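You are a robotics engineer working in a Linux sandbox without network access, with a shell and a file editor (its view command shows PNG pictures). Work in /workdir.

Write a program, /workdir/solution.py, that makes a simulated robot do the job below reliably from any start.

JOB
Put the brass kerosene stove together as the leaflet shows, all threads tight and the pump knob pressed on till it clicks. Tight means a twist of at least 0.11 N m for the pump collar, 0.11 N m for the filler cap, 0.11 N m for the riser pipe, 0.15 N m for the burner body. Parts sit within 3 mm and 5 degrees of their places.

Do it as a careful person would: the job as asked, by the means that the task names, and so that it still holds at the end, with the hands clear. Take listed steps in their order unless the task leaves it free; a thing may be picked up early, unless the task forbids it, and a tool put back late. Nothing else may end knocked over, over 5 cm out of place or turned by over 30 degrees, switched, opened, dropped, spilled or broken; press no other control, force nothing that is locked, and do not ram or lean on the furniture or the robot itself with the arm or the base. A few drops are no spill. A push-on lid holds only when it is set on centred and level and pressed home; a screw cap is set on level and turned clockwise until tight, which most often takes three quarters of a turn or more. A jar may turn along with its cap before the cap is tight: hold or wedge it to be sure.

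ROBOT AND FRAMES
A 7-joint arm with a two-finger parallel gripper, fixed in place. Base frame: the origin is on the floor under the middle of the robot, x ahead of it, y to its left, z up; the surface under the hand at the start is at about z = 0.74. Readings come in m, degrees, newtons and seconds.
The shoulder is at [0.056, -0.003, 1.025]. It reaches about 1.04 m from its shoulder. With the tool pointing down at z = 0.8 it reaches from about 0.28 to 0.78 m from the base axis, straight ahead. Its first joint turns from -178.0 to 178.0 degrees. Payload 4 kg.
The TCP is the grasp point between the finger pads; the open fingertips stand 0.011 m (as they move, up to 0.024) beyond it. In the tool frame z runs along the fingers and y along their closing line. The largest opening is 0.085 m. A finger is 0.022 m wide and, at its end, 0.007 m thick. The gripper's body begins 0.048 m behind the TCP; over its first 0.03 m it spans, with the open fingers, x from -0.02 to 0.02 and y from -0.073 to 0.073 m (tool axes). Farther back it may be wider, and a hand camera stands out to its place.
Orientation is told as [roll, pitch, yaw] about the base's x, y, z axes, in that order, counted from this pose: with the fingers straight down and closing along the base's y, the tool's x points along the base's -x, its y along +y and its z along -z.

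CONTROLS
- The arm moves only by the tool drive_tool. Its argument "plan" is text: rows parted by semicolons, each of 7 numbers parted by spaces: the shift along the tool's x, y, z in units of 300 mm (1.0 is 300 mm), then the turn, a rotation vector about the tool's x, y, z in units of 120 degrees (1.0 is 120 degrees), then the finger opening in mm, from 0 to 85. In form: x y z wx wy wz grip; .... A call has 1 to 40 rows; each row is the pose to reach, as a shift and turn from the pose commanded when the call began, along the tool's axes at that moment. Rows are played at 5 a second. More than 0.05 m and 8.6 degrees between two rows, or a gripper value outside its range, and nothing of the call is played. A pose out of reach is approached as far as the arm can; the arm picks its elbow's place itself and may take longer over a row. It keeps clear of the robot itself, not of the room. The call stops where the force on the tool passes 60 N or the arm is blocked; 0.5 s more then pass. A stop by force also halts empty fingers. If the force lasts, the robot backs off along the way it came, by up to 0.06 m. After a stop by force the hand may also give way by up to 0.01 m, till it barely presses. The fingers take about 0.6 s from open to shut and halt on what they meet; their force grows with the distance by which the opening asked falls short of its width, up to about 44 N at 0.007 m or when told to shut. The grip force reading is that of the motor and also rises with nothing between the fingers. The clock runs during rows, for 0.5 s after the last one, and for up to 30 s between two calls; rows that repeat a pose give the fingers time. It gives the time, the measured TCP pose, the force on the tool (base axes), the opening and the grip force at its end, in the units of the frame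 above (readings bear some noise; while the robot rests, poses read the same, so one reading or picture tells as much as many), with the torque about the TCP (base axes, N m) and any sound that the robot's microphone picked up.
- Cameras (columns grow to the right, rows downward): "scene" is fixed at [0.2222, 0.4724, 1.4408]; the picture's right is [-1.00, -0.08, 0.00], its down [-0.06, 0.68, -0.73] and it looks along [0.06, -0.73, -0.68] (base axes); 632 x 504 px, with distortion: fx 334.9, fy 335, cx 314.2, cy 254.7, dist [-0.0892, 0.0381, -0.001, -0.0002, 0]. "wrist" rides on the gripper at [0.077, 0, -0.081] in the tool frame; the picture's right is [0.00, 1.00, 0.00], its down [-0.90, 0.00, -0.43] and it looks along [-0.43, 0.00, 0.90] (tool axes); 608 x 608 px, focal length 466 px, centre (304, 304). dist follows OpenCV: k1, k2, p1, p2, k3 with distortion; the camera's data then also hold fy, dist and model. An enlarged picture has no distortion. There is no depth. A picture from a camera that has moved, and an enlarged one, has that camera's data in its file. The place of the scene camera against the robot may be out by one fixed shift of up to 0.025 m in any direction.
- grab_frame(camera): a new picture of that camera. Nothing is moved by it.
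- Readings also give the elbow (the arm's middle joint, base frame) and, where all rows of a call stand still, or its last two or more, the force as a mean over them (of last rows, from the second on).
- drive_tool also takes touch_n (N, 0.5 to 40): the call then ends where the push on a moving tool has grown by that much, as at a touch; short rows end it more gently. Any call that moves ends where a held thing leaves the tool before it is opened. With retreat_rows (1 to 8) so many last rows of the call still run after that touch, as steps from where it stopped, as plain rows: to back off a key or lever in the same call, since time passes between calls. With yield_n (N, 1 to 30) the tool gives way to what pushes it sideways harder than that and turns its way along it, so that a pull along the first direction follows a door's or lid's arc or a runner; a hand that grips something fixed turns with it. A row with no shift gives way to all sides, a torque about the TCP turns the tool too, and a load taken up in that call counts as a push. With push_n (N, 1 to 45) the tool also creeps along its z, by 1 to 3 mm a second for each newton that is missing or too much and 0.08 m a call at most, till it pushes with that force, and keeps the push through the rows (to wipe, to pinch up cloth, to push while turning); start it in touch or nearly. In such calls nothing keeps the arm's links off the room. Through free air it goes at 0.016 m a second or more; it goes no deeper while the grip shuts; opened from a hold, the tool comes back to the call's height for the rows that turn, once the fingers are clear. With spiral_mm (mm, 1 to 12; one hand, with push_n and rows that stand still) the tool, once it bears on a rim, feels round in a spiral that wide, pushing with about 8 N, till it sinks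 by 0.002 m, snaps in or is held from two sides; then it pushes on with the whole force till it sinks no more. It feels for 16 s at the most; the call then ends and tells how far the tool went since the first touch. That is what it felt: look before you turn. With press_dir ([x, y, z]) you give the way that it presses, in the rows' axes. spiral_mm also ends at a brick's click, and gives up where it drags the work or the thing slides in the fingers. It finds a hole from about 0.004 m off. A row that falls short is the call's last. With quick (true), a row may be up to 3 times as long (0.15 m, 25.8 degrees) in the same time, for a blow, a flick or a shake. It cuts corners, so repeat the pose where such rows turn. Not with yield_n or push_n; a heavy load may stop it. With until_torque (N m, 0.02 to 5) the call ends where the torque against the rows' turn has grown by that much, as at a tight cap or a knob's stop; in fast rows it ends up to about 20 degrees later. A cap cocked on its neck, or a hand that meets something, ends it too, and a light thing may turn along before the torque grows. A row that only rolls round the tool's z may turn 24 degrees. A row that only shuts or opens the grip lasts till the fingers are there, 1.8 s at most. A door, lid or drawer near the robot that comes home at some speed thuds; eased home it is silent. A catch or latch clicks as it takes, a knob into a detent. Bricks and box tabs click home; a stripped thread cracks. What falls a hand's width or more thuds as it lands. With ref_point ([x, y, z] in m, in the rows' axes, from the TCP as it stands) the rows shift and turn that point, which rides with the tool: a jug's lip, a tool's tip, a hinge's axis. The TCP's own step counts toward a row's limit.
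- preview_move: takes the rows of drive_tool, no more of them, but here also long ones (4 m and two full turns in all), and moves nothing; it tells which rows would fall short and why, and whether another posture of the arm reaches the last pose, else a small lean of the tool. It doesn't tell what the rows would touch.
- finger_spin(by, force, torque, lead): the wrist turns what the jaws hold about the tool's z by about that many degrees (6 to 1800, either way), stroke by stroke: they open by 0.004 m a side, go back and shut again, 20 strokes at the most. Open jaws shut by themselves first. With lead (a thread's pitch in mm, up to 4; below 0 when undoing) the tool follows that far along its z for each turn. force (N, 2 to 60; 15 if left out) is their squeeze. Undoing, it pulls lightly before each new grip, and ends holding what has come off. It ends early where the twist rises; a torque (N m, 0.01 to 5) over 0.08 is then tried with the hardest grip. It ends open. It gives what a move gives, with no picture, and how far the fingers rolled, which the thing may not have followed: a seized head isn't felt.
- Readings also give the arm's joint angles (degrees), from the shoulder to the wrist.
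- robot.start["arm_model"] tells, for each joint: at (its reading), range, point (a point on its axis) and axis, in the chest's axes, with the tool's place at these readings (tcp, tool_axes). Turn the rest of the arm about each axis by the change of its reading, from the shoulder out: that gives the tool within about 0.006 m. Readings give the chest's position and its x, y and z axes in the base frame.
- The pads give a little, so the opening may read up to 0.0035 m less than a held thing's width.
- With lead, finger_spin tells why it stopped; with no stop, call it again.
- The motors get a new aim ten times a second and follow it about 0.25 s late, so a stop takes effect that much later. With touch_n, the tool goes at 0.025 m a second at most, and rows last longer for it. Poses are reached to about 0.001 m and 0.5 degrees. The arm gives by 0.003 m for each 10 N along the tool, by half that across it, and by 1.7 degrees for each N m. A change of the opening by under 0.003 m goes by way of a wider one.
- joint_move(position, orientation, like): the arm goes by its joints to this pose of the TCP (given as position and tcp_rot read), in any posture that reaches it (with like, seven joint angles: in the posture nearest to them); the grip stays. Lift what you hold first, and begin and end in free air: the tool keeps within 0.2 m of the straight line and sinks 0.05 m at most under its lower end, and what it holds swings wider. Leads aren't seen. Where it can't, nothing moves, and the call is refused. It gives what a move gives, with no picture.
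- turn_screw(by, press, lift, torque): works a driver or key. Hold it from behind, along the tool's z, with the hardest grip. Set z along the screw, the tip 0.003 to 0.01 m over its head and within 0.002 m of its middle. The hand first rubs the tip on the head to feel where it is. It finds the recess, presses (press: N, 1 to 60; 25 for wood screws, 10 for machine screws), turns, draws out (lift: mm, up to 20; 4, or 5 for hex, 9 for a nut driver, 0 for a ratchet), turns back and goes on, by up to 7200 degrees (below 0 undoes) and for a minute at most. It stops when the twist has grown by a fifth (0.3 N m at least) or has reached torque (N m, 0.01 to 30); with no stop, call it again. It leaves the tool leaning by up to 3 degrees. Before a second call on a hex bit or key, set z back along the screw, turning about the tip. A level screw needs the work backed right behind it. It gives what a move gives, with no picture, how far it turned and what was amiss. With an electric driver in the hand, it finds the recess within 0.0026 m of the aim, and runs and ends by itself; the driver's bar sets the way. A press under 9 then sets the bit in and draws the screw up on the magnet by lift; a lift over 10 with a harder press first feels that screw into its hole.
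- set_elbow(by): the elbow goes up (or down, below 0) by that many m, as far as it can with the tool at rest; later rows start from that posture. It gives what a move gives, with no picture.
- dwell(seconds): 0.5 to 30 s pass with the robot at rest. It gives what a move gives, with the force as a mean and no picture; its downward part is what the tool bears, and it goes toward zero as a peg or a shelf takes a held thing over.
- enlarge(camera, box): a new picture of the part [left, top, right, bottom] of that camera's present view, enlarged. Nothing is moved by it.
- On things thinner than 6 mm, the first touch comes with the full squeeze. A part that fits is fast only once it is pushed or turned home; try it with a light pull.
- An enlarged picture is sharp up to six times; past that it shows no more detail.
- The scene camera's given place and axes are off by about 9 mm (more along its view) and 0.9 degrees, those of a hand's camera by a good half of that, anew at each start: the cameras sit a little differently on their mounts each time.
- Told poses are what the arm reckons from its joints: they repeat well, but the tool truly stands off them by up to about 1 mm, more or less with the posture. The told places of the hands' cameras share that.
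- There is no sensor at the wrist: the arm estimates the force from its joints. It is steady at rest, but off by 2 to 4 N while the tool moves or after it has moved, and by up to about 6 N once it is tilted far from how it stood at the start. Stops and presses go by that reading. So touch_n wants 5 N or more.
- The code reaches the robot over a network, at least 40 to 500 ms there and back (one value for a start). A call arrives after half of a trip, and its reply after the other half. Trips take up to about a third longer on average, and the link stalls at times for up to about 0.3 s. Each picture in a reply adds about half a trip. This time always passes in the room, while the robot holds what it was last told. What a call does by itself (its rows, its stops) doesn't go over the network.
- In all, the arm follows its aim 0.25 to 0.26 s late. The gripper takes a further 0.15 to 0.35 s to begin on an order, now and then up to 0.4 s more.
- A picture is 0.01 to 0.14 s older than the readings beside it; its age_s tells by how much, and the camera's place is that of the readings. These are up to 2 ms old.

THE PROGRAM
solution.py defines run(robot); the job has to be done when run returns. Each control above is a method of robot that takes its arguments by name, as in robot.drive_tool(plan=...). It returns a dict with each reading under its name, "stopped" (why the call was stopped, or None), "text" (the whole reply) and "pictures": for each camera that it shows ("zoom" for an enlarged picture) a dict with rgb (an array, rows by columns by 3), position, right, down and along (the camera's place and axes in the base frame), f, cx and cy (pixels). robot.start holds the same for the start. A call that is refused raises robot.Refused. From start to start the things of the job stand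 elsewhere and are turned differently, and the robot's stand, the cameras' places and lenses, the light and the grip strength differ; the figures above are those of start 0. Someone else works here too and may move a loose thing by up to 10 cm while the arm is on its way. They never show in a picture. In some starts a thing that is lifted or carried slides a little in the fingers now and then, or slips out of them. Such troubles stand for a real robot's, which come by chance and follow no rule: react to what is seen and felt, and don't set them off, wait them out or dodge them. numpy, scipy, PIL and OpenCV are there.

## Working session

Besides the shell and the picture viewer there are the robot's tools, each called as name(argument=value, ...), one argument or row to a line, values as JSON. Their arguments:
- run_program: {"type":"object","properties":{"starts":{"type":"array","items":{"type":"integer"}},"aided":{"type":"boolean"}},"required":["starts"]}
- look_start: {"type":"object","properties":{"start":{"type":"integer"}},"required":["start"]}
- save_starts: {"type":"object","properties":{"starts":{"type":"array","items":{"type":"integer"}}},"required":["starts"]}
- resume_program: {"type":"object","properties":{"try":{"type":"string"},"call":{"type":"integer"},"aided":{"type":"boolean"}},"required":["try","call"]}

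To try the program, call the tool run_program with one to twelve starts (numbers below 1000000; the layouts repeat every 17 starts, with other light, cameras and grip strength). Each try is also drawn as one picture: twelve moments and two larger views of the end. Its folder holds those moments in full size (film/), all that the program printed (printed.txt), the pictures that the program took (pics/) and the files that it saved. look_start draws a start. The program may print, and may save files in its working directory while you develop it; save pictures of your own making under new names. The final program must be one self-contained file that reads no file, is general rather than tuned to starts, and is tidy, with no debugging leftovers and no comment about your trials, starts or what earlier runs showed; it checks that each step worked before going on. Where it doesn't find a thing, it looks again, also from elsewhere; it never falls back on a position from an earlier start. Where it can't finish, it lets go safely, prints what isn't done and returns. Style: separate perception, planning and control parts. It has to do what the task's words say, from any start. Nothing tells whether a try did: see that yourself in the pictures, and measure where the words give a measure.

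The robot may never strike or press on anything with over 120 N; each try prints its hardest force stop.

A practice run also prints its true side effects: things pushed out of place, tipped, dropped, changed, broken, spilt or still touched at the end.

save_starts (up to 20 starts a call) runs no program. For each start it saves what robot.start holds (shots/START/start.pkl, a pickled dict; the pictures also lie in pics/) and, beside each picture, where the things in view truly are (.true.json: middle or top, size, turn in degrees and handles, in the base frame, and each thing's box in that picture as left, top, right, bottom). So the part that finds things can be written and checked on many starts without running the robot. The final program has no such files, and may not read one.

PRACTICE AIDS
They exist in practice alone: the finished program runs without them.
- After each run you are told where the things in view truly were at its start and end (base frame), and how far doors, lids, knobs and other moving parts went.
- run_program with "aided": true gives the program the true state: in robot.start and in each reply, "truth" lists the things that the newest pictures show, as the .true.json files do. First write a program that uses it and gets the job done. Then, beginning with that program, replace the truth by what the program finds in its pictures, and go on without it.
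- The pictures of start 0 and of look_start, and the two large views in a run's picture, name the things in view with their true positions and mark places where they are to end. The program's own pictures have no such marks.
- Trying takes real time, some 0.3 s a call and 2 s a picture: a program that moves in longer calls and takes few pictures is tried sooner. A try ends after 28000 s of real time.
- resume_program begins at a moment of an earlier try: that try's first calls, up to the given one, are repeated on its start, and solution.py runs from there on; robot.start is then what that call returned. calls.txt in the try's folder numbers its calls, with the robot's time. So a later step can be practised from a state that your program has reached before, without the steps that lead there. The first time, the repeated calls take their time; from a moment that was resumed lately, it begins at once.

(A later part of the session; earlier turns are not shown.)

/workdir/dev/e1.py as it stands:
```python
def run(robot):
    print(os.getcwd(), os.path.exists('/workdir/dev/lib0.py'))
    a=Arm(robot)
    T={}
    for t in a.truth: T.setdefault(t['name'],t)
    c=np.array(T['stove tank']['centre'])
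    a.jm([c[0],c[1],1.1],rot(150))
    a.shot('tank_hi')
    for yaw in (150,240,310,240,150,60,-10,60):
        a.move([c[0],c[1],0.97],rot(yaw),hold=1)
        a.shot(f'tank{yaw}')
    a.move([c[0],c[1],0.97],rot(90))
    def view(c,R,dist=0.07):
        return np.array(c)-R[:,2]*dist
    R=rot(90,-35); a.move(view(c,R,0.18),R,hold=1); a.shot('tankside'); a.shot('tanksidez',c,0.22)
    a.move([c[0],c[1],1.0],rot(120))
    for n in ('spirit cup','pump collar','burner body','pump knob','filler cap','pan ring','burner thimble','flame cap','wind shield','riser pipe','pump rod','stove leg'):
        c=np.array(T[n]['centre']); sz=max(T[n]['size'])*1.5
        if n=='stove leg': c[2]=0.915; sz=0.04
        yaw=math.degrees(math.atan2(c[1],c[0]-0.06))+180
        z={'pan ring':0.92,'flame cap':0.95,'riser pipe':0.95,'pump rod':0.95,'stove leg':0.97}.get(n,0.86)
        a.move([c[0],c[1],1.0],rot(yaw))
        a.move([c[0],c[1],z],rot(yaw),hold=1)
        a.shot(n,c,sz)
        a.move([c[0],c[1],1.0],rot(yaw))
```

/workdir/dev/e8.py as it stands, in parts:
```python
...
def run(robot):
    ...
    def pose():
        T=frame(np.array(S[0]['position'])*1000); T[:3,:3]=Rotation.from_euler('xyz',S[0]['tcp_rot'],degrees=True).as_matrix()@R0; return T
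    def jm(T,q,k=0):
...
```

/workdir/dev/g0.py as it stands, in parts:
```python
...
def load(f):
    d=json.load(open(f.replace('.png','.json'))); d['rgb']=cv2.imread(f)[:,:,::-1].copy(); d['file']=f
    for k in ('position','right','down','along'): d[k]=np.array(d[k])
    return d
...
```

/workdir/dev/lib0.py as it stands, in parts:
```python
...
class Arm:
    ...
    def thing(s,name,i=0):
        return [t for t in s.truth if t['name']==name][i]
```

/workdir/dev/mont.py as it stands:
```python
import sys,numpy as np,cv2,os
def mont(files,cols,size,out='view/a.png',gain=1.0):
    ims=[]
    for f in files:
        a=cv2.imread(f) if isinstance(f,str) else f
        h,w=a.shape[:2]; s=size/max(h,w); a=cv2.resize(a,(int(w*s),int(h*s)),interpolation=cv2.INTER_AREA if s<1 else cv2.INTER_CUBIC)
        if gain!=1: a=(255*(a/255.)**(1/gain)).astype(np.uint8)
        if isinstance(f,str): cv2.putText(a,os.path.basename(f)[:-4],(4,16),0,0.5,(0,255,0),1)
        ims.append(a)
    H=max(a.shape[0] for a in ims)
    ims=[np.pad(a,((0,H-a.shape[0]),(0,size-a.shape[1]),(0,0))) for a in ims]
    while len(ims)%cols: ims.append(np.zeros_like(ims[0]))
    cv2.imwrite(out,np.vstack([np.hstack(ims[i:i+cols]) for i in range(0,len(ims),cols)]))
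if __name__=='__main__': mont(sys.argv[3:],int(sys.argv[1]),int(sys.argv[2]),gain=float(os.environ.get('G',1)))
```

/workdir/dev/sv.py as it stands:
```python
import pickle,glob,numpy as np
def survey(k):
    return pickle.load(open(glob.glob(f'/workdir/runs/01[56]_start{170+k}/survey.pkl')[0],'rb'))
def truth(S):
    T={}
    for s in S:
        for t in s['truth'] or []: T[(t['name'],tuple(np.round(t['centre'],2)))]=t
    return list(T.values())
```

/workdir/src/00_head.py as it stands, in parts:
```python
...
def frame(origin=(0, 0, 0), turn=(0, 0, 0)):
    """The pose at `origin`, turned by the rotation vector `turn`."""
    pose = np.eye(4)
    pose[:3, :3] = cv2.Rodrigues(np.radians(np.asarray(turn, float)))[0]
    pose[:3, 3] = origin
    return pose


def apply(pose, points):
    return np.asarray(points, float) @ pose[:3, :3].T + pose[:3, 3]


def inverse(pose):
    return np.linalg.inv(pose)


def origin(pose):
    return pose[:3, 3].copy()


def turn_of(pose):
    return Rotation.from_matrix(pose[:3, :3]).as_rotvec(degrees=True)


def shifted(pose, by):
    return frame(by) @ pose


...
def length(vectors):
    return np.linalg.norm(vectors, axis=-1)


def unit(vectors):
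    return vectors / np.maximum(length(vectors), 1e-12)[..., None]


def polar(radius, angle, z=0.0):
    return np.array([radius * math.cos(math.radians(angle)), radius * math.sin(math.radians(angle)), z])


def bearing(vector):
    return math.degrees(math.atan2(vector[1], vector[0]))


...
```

View /workdir/view/a.png

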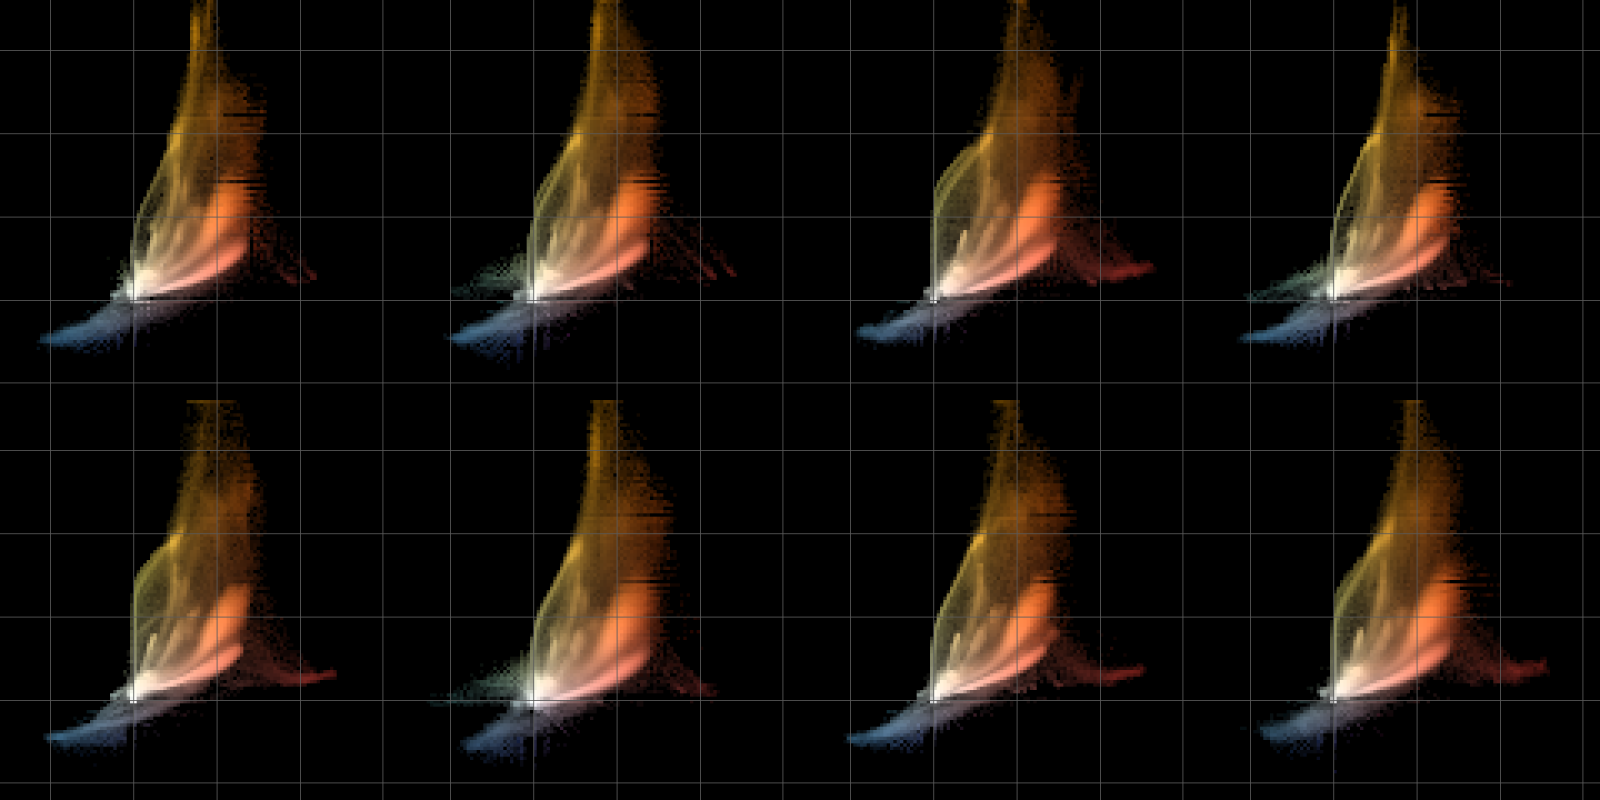

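```bash
cd /workdir && cat > src/10_shapes.py <<'E'

def spread(start, end, step):
    """Evenly spaced points on a line, each in the middle of its stretch."""
    start, end = np.asarray(start, float), np.asarray(end, float)
    count = max(1, round(float(np.linalg.norm(end - start)) / step))
    return start + np.multiply.outer((np.arange(count) + 0.5) / count, end - start)


def circle(radius, z, step):
    """Points on a level circle round the z axis, with their tangents."""
    angles = spread(0, 2 * math.pi, min(step / max(radius, 0.1), 0.6))
    outward = np.stack([np.cos(angles), np.sin(angles), 0 * angles], 1)
    return radius * outward + z * Z, np.cross(Z, outward)


def stacked(pairs):
    return [np.concatenate(column) for column in zip(*pairs)]


class Lathe:
    """A turned shape, given by its outline of (radius, height) corners."""

    def __init__(self, *outline, pose=np.eye(4)):
        self.outline = np.array(outline, float)
        self.pose = pose

    def edges(self, eye, step):
        """The creases and the silhouette as seen from `eye`: points and tangents."""
        found = [circle(r, z, step) for r, z in self.outline if r > 0]
        for (r0, z0), (r1, z1) in itertools.pairwise(self.outline):
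            if abs(z1 - z0) < step:
                continue
            cosine = (r0 + (eye[2] - z0) * (r1 - r0) / (z1 - z0)) / max(length(eye[:2]), 1e-6)
            if abs(cosine) < 1:
                for side in (-1, 1):
                    angle = bearing(eye) + side * math.degrees(math.acos(cosine))
                    start, end = polar(r0, angle, z0), polar(r1, angle, z1)
                    points = spread(start, end, 2 * step)
                    found.append((points, np.tile(unit(end - start), (len(points), 1))))
        return stacked(found)

    def hides(self, points, eye):
        """Whether the shape stands between each point and the eye."""
        start, run = self.outline[:-1], np.diff(self.outline, axis=0)
        nz, nr = (unit(run) * (-1, 1)).T
        p, d = points.T[:, :, None], (eye - points).T[:, :, None]
        rest = nr * start[:, 0] + nz * (start[:, 1] - p[2])
        a = nr ** 2 * (d[0] ** 2 + d[1] ** 2) - (nz * d[2]) ** 2 + 1e-9
        b = nr ** 2 * (p[0] * d[0] + p[1] * d[1]) + rest * nz * d[2]
        square = b * b - a * (nr ** 2 * (p[0] ** 2 + p[1] ** 2) - rest ** 2)
        hidden = np.zeros(len(points), bool)
        for side in (-1, 1):
            t = (side * np.sqrt(np.maximum(square, 0)) - b) / a
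            hit = p + t * d
            part = ((np.hypot(hit[0], hit[1]) - start[:, 0]) * run[:, 0]
                    + (hit[2] - start[:, 1]) * run[:, 1]) / length(run) ** 2
            crosses = (nr == 0) | (square > 0.3 * np.abs(a))
            beyond = t * length(eye - points)[:, None] > 0.6
            hidden |= (crosses & beyond & (t < 1) & (part >= 0) & (part <= 1)).any(1)
        return hidden

    def skin(self, step):
        rings = [self.outline] + [spread(a, b, step) for a, b in itertools.pairwise(self.outline)
                                  if length(b - a) > step]
        return np.concatenate([circle(r, z, step)[0] for r, z in np.concatenate(rings)])


class Block:
    """A box between two opposite corners."""

    def __init__(self, corner, opposite, pose=np.eye(4)):
        self.low, self.high = np.minimum(corner, opposite) * 1.0, np.maximum(corner, opposite) * 1.0
        self.pose = pose

    def edges(self, eye, step):
        corners = np.array(list(itertools.product(*zip(self.low, self.high))))
        lines = [(spread(a, b, step), unit(b - a)) for a, b in itertools.combinations(corners, 2)
                 if np.count_nonzero(a - b) == 1]
        return stacked((points, np.tile(along, (len(points), 1))) for points, along in lines)

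    def hides(self, points, eye):
        ray = eye - points + 1e-9
        first, second = (self.low + 0.1 - points) / ray, (self.high - 0.1 - points) / ray
        return np.minimum(first, second).max(1).clip(0) < np.maximum(first, second).min(1).clip(None, 1)

    def skin(self, step):
        axes = [np.linspace(a, b, math.ceil((b - a) / step) + 1) for a, b in zip(self.low, self.high)]
        points = np.stack(np.meshgrid(*axes), -1).reshape(-1, 3)
        return points[((points == self.low) | (points == self.high)).any(1)]

    def distance(self, points):
        """How far the points are from the box; below zero inside it."""
        out = np.maximum(self.low - points, points - self.high)
        return length(out.clip(0)) + out.max(-1).clip(None, 0)


def hidden_by(shapes, pose, points, eye):
    hidden = np.zeros(len(points), bool)
    for shape in shapes:
        back = inverse(pose @ shape.pose)
        hidden |= shape.hides(apply(back, points), apply(back, eye))
    return hidden

E
cat > src/20_models.py <<'E'

# ---------------------------------------------------------------------------- models

TABLE = 740.0
LEG_SITES = [polar(94, angle) for angle in (0, 120, -120)]
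PUMP_SITE, FILLER_SITE = polar(58, 60), polar(58, -60)


@dataclass(eq=False)
class Thing:
    """A rigid thing. Its own frame has z up and its origin under its middle, when it stands upright."""
    name: str
    colour: str
    shapes: list
    pose: np.ndarray = None

    def skin(self, step=3.0):
        return np.concatenate([apply(shape.pose, shape.skin(step)) for shape in self.shapes])


def tube(site, outer, bore, foot, top):
    return Lathe((outer, foot), (outer, top), (bore + 1.5, top), (bore, top - 1.5), (bore, foot), (0, foot),
                 pose=frame(site))


def make_things():
    return [
        Thing("tank", "brass", [Lathe((0, 8), (82, 8), (82, 48), (74, 64), (0, 73)),
                                tube(0 * Z, 12.5, 6.3, 71, 82), tube(PUMP_SITE, 11.5, 8.3, 66, 125),
                                tube(FILLER_SITE, 11.5, 6.3, 66, 86),
                                *(tube(site, 9.5, 5.4, 8, 60) for site in LEG_SITES)]),
        Thing("filler cap", "brass", [Lathe((0, 0), (15.3, 0), (15, 16), (8, 19.5), (0, 19.5))]),
        Thing("riser pipe", "brass", [Lathe((0, 0), (6, 0), (6, 10), (12, 10), (12, 32), (7, 32), (7, 44.5), (12, 44.5), (12, 47.5), (5, 47.5), (5, 62), (4, 63), (0, 63))]),
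        Thing("pump rod", "brass", [Lathe((0, 0), (8, 0), (8, 16), (3, 16), (3, 38), (8, 38), (8, 40), (3, 40), (3, 87), (2, 88), (0, 88))]),
        Thing("pump collar", "brass", [Lathe((15.3, 0), (15, 16), (5.4, 16), (3.5, 14))]),
        Thing("spirit cup", "brass", [Lathe((5.4, 0), (24, 0), (27, 15), (23.5, 15), (20.5, 3), (6.2, 3), (5.4, 2))]),
        Thing("burner body", "brass", [Lathe((0, 0), (9, 0), (9, 15), (17, 22), (18.6, 22), (18.6, 34), (7.5, 34), (7.5, 41), (6.2, 43), (0, 43))]),
        Thing("burner thimble", "steel", [Lathe((0, 0), (12, 0), (12, 14), (9, 16), (0, 16))]),
        Thing("flame cap", "dark", [Lathe((0, 0), (17, 0), (17, 20), (0, 23.5))]),
        Thing("wind shield", "blue", [Lathe((27.5, 0), (30.5, 0), (30.5, 50), (27.5, 50), (27.5, 0))]),
        Thing("pump knob", "dark", [Lathe((0, 0), (8.5, 0), (8.5, 11), (13, 15.5), (13, 23), (9, 27), (0, 27))]),
        Thing("stove leg", "steel", [Lathe((0, 0), (5, 0), (5, 164), (3.2, 164), (3.2, 173), (1.2, 178), (0, 178))]),
        Thing("pan ring", "dark", [Lathe((73, 0), (85, 0), (85, 5), (73, 5), (73, 0)),
                                   *(Lathe((3.7, 0), (10.5, 0), (10.5, 10), (3.7, 10), (3.7, 0), pose=frame(s)) for s in LEG_SITES),
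                                   *(Block((45, -2.5, 5), (85, 2.5, 20), frame(turn=a * Z)) for a in (60, 180, -60))]),
        Thing("peg block", "wood", [Block((-115, -25, 0), (115, 25, 48))]),
    ]


def fingertip(opening):
    """How far the fingertips stand beyond the TCP."""
    return np.interp(opening, (5, 30, 55, 70, 85), (24.1, 23.3, 19.7, 16.0, 10.7))


def finger_blocks(opening):
    half, tip = opening / 2, fingertip(opening)
    return [Block((-x, side * inner, top), (x, side * outer, bottom)) for side in (-1, 1)
            for x, inner, outer, top, bottom in ((11, half, half + 8, tip - 16, tip),
                                                 (11, half, half + 15, tip - 42, tip - 16),
                                                 (20, 0, max(half + 31, 62), -100, tip - 42))]

E
cat > src/30_percept.py <<'E'

# ---------------------------------------------------------------------------- perception

def ramp(values, zero, one):
    return np.clip((values - zero) / (one - zero), 0, 1)


def sample(image, pixels, outside=0.0):
    """Reads the image at an array of (column, row) places, between pixels too."""
    grid = pixels.astype(np.float32).reshape(len(pixels), -1, 2)
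    values = cv2.remap(image, grid, None, cv2.INTER_LINEAR, borderValue=(outside,) * 4)
    return values.reshape(pixels.shape[:-1] + image.shape[2:])


class View:
    """A picture of the wrist camera. `mount` is the camera's true pose against its told one, shared by all views."""

    def __init__(self, picture, mount, tool, opening):
        self.rgb = np.asarray(picture["rgb"])
        self.log = np.log(self.rgb.astype(np.float32) + 8)
        self.focal = picture["f"]
        self.centre = np.array([picture["cx"], picture["cy"]]) - 0.5
        self.told = frame(1000 * np.array(picture["position"]))
        axes = np.transpose([picture["right"], picture["down"], picture["along"]])
        self.told[:3, :3] = Rotation.from_matrix(axes).as_matrix()
        self.mount, self.tool, self.opening = mount, tool, opening
        self.cache = {}

    @property
    def pose(self):
        return self.told @ self.mount

    def project(self, points):
        local = apply(inverse(self.pose), points)
        return self.focal * local[..., :2] / local[..., 2:].clip(1) + self.centre

    def pixel_size(self, point):
        return max(apply(inverse(self.pose), point)[2], 50) / self.focal

    def shows(self, points):
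        """Whether the points are in the picture and not behind the fingers."""
        pixels = self.project(points)
        inside = ((pixels > 3) & (pixels < np.array(self.rgb.shape[1::-1]) - 4)).all(1)
        pads = [block for block in finger_blocks(self.opening) if block.low[2] > -90]
        inside[inside] = ~hidden_by(pads, self.tool, points[inside], origin(self.pose))
        return inside

    def smooth(self, blur):
        if ("smooth", blur) not in self.cache:
            self.cache["smooth", blur] = cv2.GaussianBlur(self.log, (0, 0), blur)
        return self.cache["smooth", blur]

    def edge_field(self, blur):
        """Per pixel: cosine and sine of twice the edge normal's angle, scaled by how clear the edge is."""
        if ("edges", blur) not in self.cache:
            gx, gy = (cv2.Sobel(self.smooth(blur), -1, dx, 1 - dx) for dx in (1, 0))
            xx, yy, xy = (gx * gx).sum(2), (gy * gy).sum(2), (gx * gy).sum(2)
            floor = 6 * np.median(xx + yy) + (0.25 / blur) ** 2
            self.cache["edges", blur] = np.dstack([xx - yy, 2 * xy]) / (xx + yy + floor)[..., None]
        return self.cache["edges", blur]

    def likeness(self, colour):
        """How much each pixel looks like that material, from 0 to 1."""
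        if colour not in self.cache:
            red, green, blue = np.moveaxis(self.smooth(1), 2, 0)
            self.cache[colour] = COLOURS[colour](red - green, green - blue, np.exp(green)).astype(np.float32)
        return self.cache[colour]


def greyness(warm, yellow):
    return ramp(np.hypot(warm - 0.04, 0.7 * (yellow - 0.08)), 0.26, 0.12)


COLOURS = {
    "table": lambda warm, yellow, light: ramp(warm - 1.3 * yellow, 0.0, 0.1),
    "brass": lambda warm, yellow, light: ramp(yellow - 1.6 * warm, 0.05, 0.2) * ramp(yellow, 0.25, 0.4),
    "wood": lambda warm, yellow, light: ramp(np.hypot(warm - 0.28, 0.7 * (yellow - 0.42)), 0.17, 0.09),
    "dark": lambda warm, yellow, light: greyness(warm, yellow) * ramp(light, 170, 110),
    "steel": lambda warm, yellow, light: greyness(warm, yellow) * ramp(light, 55, 100),
    "paper": lambda warm, yellow, light: ramp(warm - yellow, 0.03, -0.03) * ramp(light, 70, 120),
    "blue": lambda warm, yellow, light: ramp(warm + yellow, -0.1, -0.4),
    "red": lambda warm, yellow, light: ramp(warm - 3 * yellow, 0.1, 0.35),
}


def visible_edges(thing, pose, view, others=(), spacing=5.0):
    """The thing's edge points and tangents, in its own frame, that the view would show at that pose."""
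    eye = origin(view.pose)
    step = spacing * view.pixel_size(origin(pose))
    found = []
    for shape in thing.shapes:
        points, tangents = shape.edges(apply(inverse(pose @ shape.pose), eye), step)
        found.append((apply(shape.pose, points), tangents @ shape.pose[:3, :3].T))
    points, tangents = stacked(found)
    world = apply(pose, points)
    seen = view.shows(world)
    for shapes, place in [(thing.shapes, pose)] + [(o.shapes, o.pose) for o in others if o is not thing]:
        seen[seen] = ~hidden_by(shapes, place, world[seen], eye)
    return points[seen], tangents[seen]


def edge_pixels(view, pose, points, tangents):
    """Where edge points fall in the picture, and the edges' normals there."""
    pixels = view.project(apply(pose, points))
    along = unit(view.project(apply(pose, points + 0.1 * tangents)) - pixels)
    return pixels, along[:, ::-1] * (1, -1)


def edge_match(thing, pose, view, others=(), shifts=np.zeros((1, 3)), grain=0.3):
    """For each shift of the pose: the summed agreement of the model's edges with the picture; and their number."""
    blur = max(1, round(0.7 * grain / view.pixel_size(origin(pose))))
    points, tangents = visible_edges(thing, pose, view, others, 2 + 2 * blur)
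    if len(points) == 0:
        return np.zeros(len(shifts)), 0
    nx, ny = edge_pixels(view, pose, points, tangents)[1].T
    found = sample(view.edge_field(blur), view.project(apply(pose, points) + shifts[:, None]))
    return found[..., 0] @ (nx * nx - ny * ny) + found[..., 1] @ (2 * nx * ny), len(points)


def support(thing, pose, views, others=(), shifts=np.zeros((1, 3)), grain=0.3):
    """How well the pictures bear out the model at each shift of the pose, from 0 to 1."""
    sums, counts = zip(*(edge_match(thing, pose, view, others, shifts, grain) for view in views))
    return sum(sums) / (sum(counts) + 10)


def best_shift(thing, poses, views, reach, grain, others=()):
    """The best of the poses when each may shift over the table by up to `reach`: its support and the pose."""
    steps = np.arange(-round(reach / grain), round(reach / grain) + 1) * grain
    shifts = np.array([(x, y, 0) for x in steps for y in steps if math.hypot(x, y) <= reach + grain / 2])
    scores = np.array([support(thing, pose, views, others, shifts, grain) for pose in poses])
    which, shift = np.unravel_index(scores.argmax(), scores.shape)
    return scores.max(), shifted(poses[which], shifts[shift])


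def edge_offsets(view, pixels, normals, reach):
    """Along each normal: the way to the likeliest edge within `reach` pixels, and how clear that edge is."""
    steps = np.arange(-math.ceil(2 * reach) - 3, math.ceil(2 * reach) + 4) / 2
    line = sample(view.smooth(1), pixels[:, None] + normals[:, None] * steps[:, None], np.nan)
    slope = np.nan_to_num(length(line[:, 4:] - line[:, :-4]))
    before, here, after, steps = slope[:, :-2], slope[:, 1:-1], slope[:, 2:], steps[3:-3]
    merit = ((here > before) & (here >= after)) * np.sqrt(here) * np.exp(-(steps / reach) ** 2)
    best = np.arange(len(pixels)), merit.argmax(1)
    bend = np.minimum(before[best] - 2 * here[best] + after[best], -1e-9)
    offsets = steps[best[1]] + (0.25 * (before[best] - after[best]) / bend).clip(-0.5, 0.5)
    field_there = sample(view.edge_field(1), pixels + normals * offsets[:, None])
    nx, ny = normals.T
    clear = field_there[:, 0] * (nx * nx - ny * ny) + field_there[:, 1] * 2 * nx * ny
    return offsets, ramp(clear, 0.15, 0.7) * (merit[best] > 0)


def twist_columns(points, pulls, about):
    """How a shift and a turn in the frame `about` move each point along its pull."""
    axes = about[:3, :3]
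    return np.hstack([pulls @ axes, np.radians(np.cross(points - origin(about), pulls) @ axes)])


def refine(thing, pose, views, play, others=(), reach=1.5, pivot=None, mount_play=(0,) * 6):
    """Fits the model's edges to those in the pictures and returns the better pose.

    `play` tells how far the pose may be off: three shifts and three turns in the frame `pivot`
    (the thing's own by default). With `mount_play` the camera's mount is corrected as well.
    """
    play = np.array([*play, *mount_play], float)
    pivot = np.eye(4) if pivot is None else inverse(pose) @ pivot
    total = np.zeros(12)
    for turn, part in enumerate((1, 1, 0.7, 0.5, 0.4, 0.3, 0.2, 0.2, 0.2)):
        if turn in (0, 4):
            edges = [visible_edges(thing, pose, view, others) for view in views]
        normal, right = np.eye(12), -total
        for view, (points, tangents) in zip(views, edges):
            if len(points) == 0:
                continue
            world = apply(pose, points)
            span = max(1.5, part * reach / view.pixel_size(world.mean(0)))
            pixels, normals = edge_pixels(view, pose, points, tangents)
            offsets, weights = edge_offsets(view, pixels, normals, span)
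            weights = weights / (1 + (3 * offsets / span) ** 2) / (2 * span) ** 2
            local = apply(inverse(view.pose), world)
            pulls = np.column_stack([normals, -(normals * local[:, :2]).sum(1) / local[:, 2]])
            pulls = pulls * view.focal / local[:, 2:] @ view.pose[:3, :3].T
            rows = np.hstack([twist_columns(world, pulls, pose @ pivot),
                              -twist_columns(world, pulls, view.pose)]) * play
            normal, right = normal + rows.T * weights @ rows, right + rows.T * weights @ offsets
        step = np.linalg.solve(normal, right)
        total += step
        step *= play
        pose = pose @ pivot @ frame(step[:3], step[3:6]) @ inverse(pivot)
        views[0].mount[:] = views[0].mount @ frame(step[6:9], step[9:])
    return pose

E
cat > dev/t.py <<'E'
import glob,sys,json,pickle,time,os
sys.path.append('/workdir/dev')
exec(''.join(open(f).read() for f in sorted(glob.glob('/workdir/src/*.py'))))
from sv import survey,truth
from mont import mont
np.set_printoptions(precision=2,suppress=True,linewidth=170)
def old(run,n,mount,kind=None):
    f=glob.glob(f'/workdir/runs/{run}_start9/pics/{n:03d}_*.png')[0]
    d=json.load(open(f.replace('.png','.json'))); d['rgb']=cv2.imread(f)[:,:,::-1].copy()
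    s=[s for s in pickle.load(open(f'/workdir/runs/{run}_start9/shots.pkl','rb')) if np.allclose(s['pic']['position'],d['position'],atol=2e-4)]
    T=np.eye(4); w=85
    if s: T[:3,:3]=s[0]['R']; T[:3,3]=s[0]['p']*1000; w=s[0].get('w',.085)*1000
    return View(d,mount,T,w)
def draw(view,items,others=(),k=1,gamma=1.4,crop=False,spacing=5):
    im=(255*(view.rgb[:,:,::-1]/255.)**(1/gamma)).astype(np.uint8); im=cv2.resize(im,None,fx=k,fy=k,interpolation=cv2.INTER_CUBIC); U=[]
    for t,pose in items:
        p,_=visible_edges(t,pose,view,others,spacing)
        for u in (view.project(apply(pose,p))+.5)*k-.5:
            cv2.circle(im,tuple((u*16).round().astype(int)),14,(0,255,0),-1,cv2.LINE_AA,4); U.append(u)
    if crop and U:
        U=np.array(U); c=(U.min(0)+U.max(0))/2; h=int(np.ptp(U,axis=0).max()*0.6+8); im=cv2.getRectSubPix(im,(2*h,2*h),tuple(c.round()-.5))
    return im
E
cat > dev/a1.py <<'E'
exec(open('/workdir/dev/t.py').read())
TH={t.name:t for t in make_things()}
M=np.eye(4); V=[old('005',n,M) for n in (3,5,8,10,13,15,18,20,23,26,27)]
c=np.load('dev/cal9.npy'); print(c*1000,np.degrees(c[3:6])); M[:]=frame(c[:3]*1000,np.degrees(c[3:6]))
t=TH['tank']; p=frame((317.6,-192.2,740),3.19*Z)
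t0=time.time()
for i in range(2): p=refine(t,p,V,(5,5,1,0,0,3),mount_play=(5,5,5,.6,.6,.6)); print(origin(p),turn_of(p),origin(M),turn_of(M),support(t,p,V),time.time()-t0)
np.save('dev/M9.npy',M)
mont([draw(V[i],[(t,p)],k=2,crop=True) for i in (1,10)],2,950)
E
python3 dev/a1.py
```

```text
[ 2.73  5.3   0.43  1.65 -4.92  8.31 -3.82] [ 0.09 -0.28  0.48]
[ 317.55 -192.2   740.06] [0.   0.   3.03] [2.81 5.31 0.56] [ 0.13 -0.34  0.64] [0.77] 0.6192121505737305
[ 317.55 -192.19  740.06] [0.   0.   2.97] [2.9  5.29 0.56] [ 0.12 -0.36  0.69] [0.77] 0.922029972076416
```

View /workdir/view/a.png

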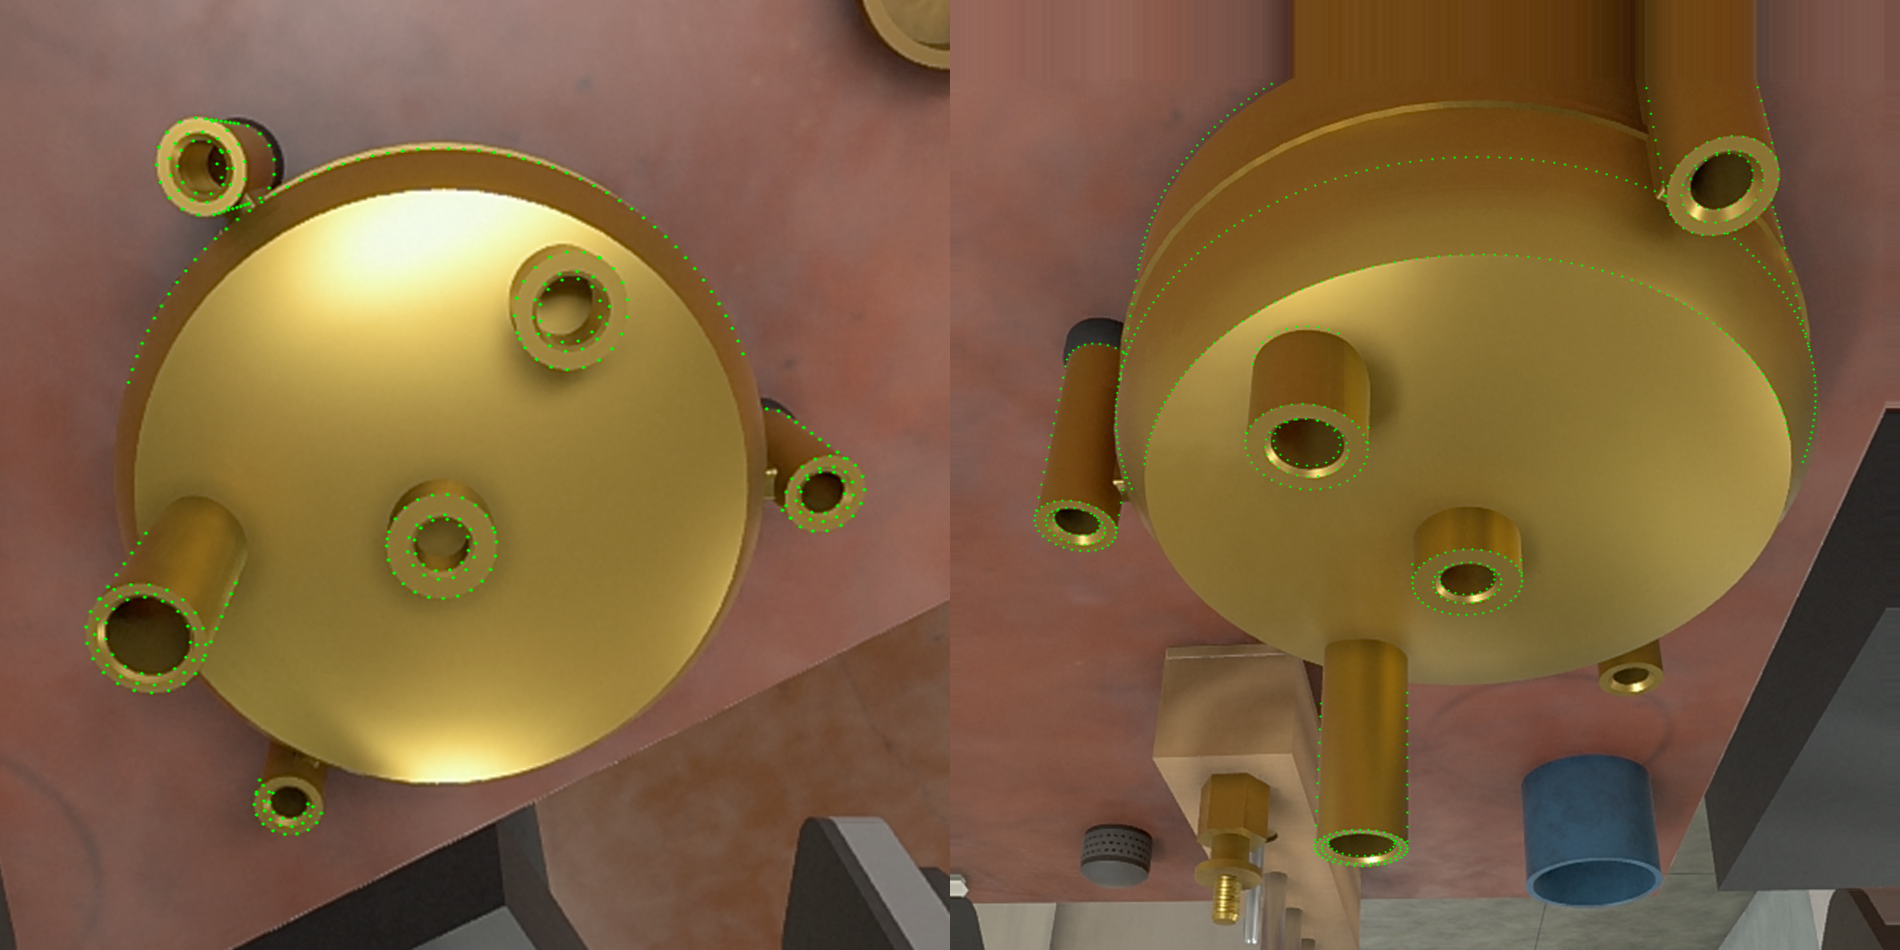

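```bash
cd /workdir && python3 - <<'E'
s=open('src/10_shapes.py').read()
a=s.index("        hidden = np.zeros(len(points), bool)\n        for side"); b=s.index("    def skin(self, step):\n        rings")
s=s[:a]+'''        pierced = (nr == 0) | (square * length(eye - points)[:, None] ** 2 > 0.05 * a * a)
        hidden = np.zeros(len(points), bool)
        for side in (-1, 1):
            t = (side * np.sqrt(np.maximum(square, 0)) - b) / a
            hit = p + t * d
            out, up = np.hypot(hit[0], hit[1]) - start[:, 0], hit[2] - start[:, 1]
            along = up * nr - out * nz
            on_face = (np.abs(out * nr + up * nz) < 0.05) & (along >= 0) & (along <= length(run))
            between = (t * length(eye - points)[:, None] > 0.3) & (t < 1)
            hidden |= (pierced & on_face & between).any(1)
        return hidden

'''+s[b:]
s=s.replace('''        self.outline = np.array(outline, float)
        self.pose = pose
''','''        self.outline = np.array(outline, float)
        self.pose = pose
        runs = unit(np.diff(self.outline, axis=0))
        sharp = np.r_[True, (runs[1:] * runs[:-1]).sum(1) < 0.88, True] & (self.outline[:, 0] > 0)
        self.creases = np.unique(self.outline[sharp], axis=0)
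''').replace("found = [circle(r, z, step) for r, z in self.outline if r > 0]","found = [circle(r, z, step) for r, z in self.creases]")
open('src/10_shapes.py','w').write(s)
s=open('src/20_models.py').read()
s=s.replace("Lathe((0, 8), (82, 8), (82, 48), (74, 64), (0, 73))","Lathe((0, 8), (80, 8), (81.5, 35), (80, 35), (80, 52), (74, 64), (0, 73))")
open('src/20_models.py','w').write(s)
E
cat >> dev/t.py <<'E'
def corners(t,obs,shapes=None,R=2.0,zs=True,others=()):
    """obs: [(view,pose)]; best (r,z) per crease"""
    for si,sh in enumerate(t.shapes):
        if not isinstance(sh,Lathe) or (shapes and si not in shapes): continue
        out=[]
        for r,z in sh.creases:
            dr,dz=np.meshgrid(np.arange(-R,R+.01,.05),np.arange(-R*2,R*2+.01,.1) if zs else [0.]); dr=dr.ravel(); dz=dz.ravel(); sc=0; n=0
            for v,pose in obs:
                T=pose@sh.pose; p,tg=circle(r,z,r/10); w=apply(T,p); ok=v.shows(w)&~hidden_by(t.shapes,pose,w,origin(v.pose))
                if not ok.any(): continue
                p,tg=p[ok],tg[ok]; nn=edge_pixels(v,T,p,tg)[1]; o=np.cross(tg,Z)
                u=v.project(apply(T,p+o*dr[:,None,None]+Z*dz[:,None,None]))
                g=length(sample(v.smooth(1),u+nn*.7)-sample(v.smooth(1),u-nn*.7)); sc=sc+np.sqrt(g).sum(1); n+=len(p)
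            if n: k=np.argmax(sc); out.append(f'({r:g},{z:g})->({r+dr[k]:.2f},{z+dz[k]:.1f}) {sc[k]/n:.2f}')
        print(t.name,si,' '.join(out))
E
cat >> dev/a1.py <<'E'
corners(t,[(v,p) for v in V],R=1)
t=TH['pan ring']; V=[old('013',n,M) for n in (228,230,233)]+[old('005',57,M)]
s,p=best_shift(t,[frame((575,-493,740),a*Z) for a in range(0,120,2)],V,14,2); p=refine(t,p,V,(3,3,0,0,0,3)); print(s,origin(p),turn_of(p))
corners(t,[(v,p) for v in V],R=1.5)
mont([draw(V[i],[(t,p)],k=2,crop=True) for i in (1,2)],2,900)
E
python3 dev/a1.py
```

```text
[ 2.73  5.3   0.43  1.65 -4.92  8.31 -3.82] [ 0.09 -0.28  0.48]
[ 317.61 -192.26  740.07] [0.   0.   3.16] [2.74 5.29 0.42] [ 0.12 -0.3   0.52] [0.75] 0.667510986328125
[ 317.61 -192.25  740.07] [0.   0.   3.15] [2.77 5.29 0.42] [ 0.12 -0.31  0.53] [0.75] 1.0177042484283447
tank 0 (74,64)->(74.00,64.0) 0.72 (80,8)->(80.90,6.0) 0.48 (80,35)->(81.00,33.0) 0.29 (81.5,35)->(82.45,34.1) 0.56
tank 1 (6.3,80.5)->(6.80,80.2) 0.79 (7.8,82)->(6.80,80.3) 0.77 (12.5,82)->(12.50,81.9) 0.51
tank 2 (8.3,66)->(7.80,64.0) 0.52 (8.3,123.5)->(8.35,123.8) 1.01 (9.8,125)->(8.80,123.5) 0.89 (11.5,66)->(11.55,68.0) 0.59 (11.5,125)->(11.55,124.9) 0.60
tank 3 (6.3,66)->(7.10,67.5) 0.49 (6.3,84.5)->(7.00,84.8) 0.95 (7.8,86)->(7.00,84.9) 0.95 (11.5,66)->(11.30,66.7) 0.94 (11.5,86)->(11.55,85.9) 0.60
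tank 4 (5.4,8)->(6.40,10.0) 0.59 (5.4,58.5)->(5.40,58.2) 1.00 (6.9,60)->(6.65,60.3) 0.94 (9.5,8)->(9.35,7.7) 0.60 (9.5,60)->(9.60,60.0) 0.80
tank 5 (5.4,8)->(6.40,10.0) 0.71 (5.4,58.5)->(5.25,58.2) 1.01 (6.9,60)->(5.90,58.0) 0.84 (9.5,8)->(9.65,7.7) 0.64 (9.5,60)->(9.55,59.9) 0.66
tank 6 (5.4,8)->(6.40,10.0) 0.69 (5.4,58.5)->(5.25,58.2) 1.03 (6.9,60)->(5.90,58.0) 0.83 (9.5,8)->(9.60,8.4) 0.67 (9.5,60)->(9.55,59.9) 0.66
0.6112640502328961 [ 579.65 -501.18  740.  ] [0.   0.   7.52]
pan ring 0 (73,0)->(73.95,-0.5) 0.71 (73,5)->(73.40,5.2) 0.68 (85,5)->(85.90,4.1) 0.39
pan ring 1 (3.7,0)->(4.05,2.0) 0.73 (3.7,10)->(3.20,13.0) 0.66 (10.5,0)->(9.90,0.7) 0.73 (10.5,10)->(11.70,12.3) 0.41
pan ring 2 (3.7,0)->(3.10,0.8) 0.79 (3.7,10)->(3.95,10.7) 0.84 (10.5,0)->(10.85,-2.4) 0.62 (10.5,10)->(11.05,10.2) 0.50
pan ring 3 (3.7,0)->(3.70,1.9) 0.85 (3.7,10)->(3.90,12.4) 1.06 (10.5,0)->(10.80,0.3) 0.72 (10.5,10)->(10.90,12.0) 0.62
```

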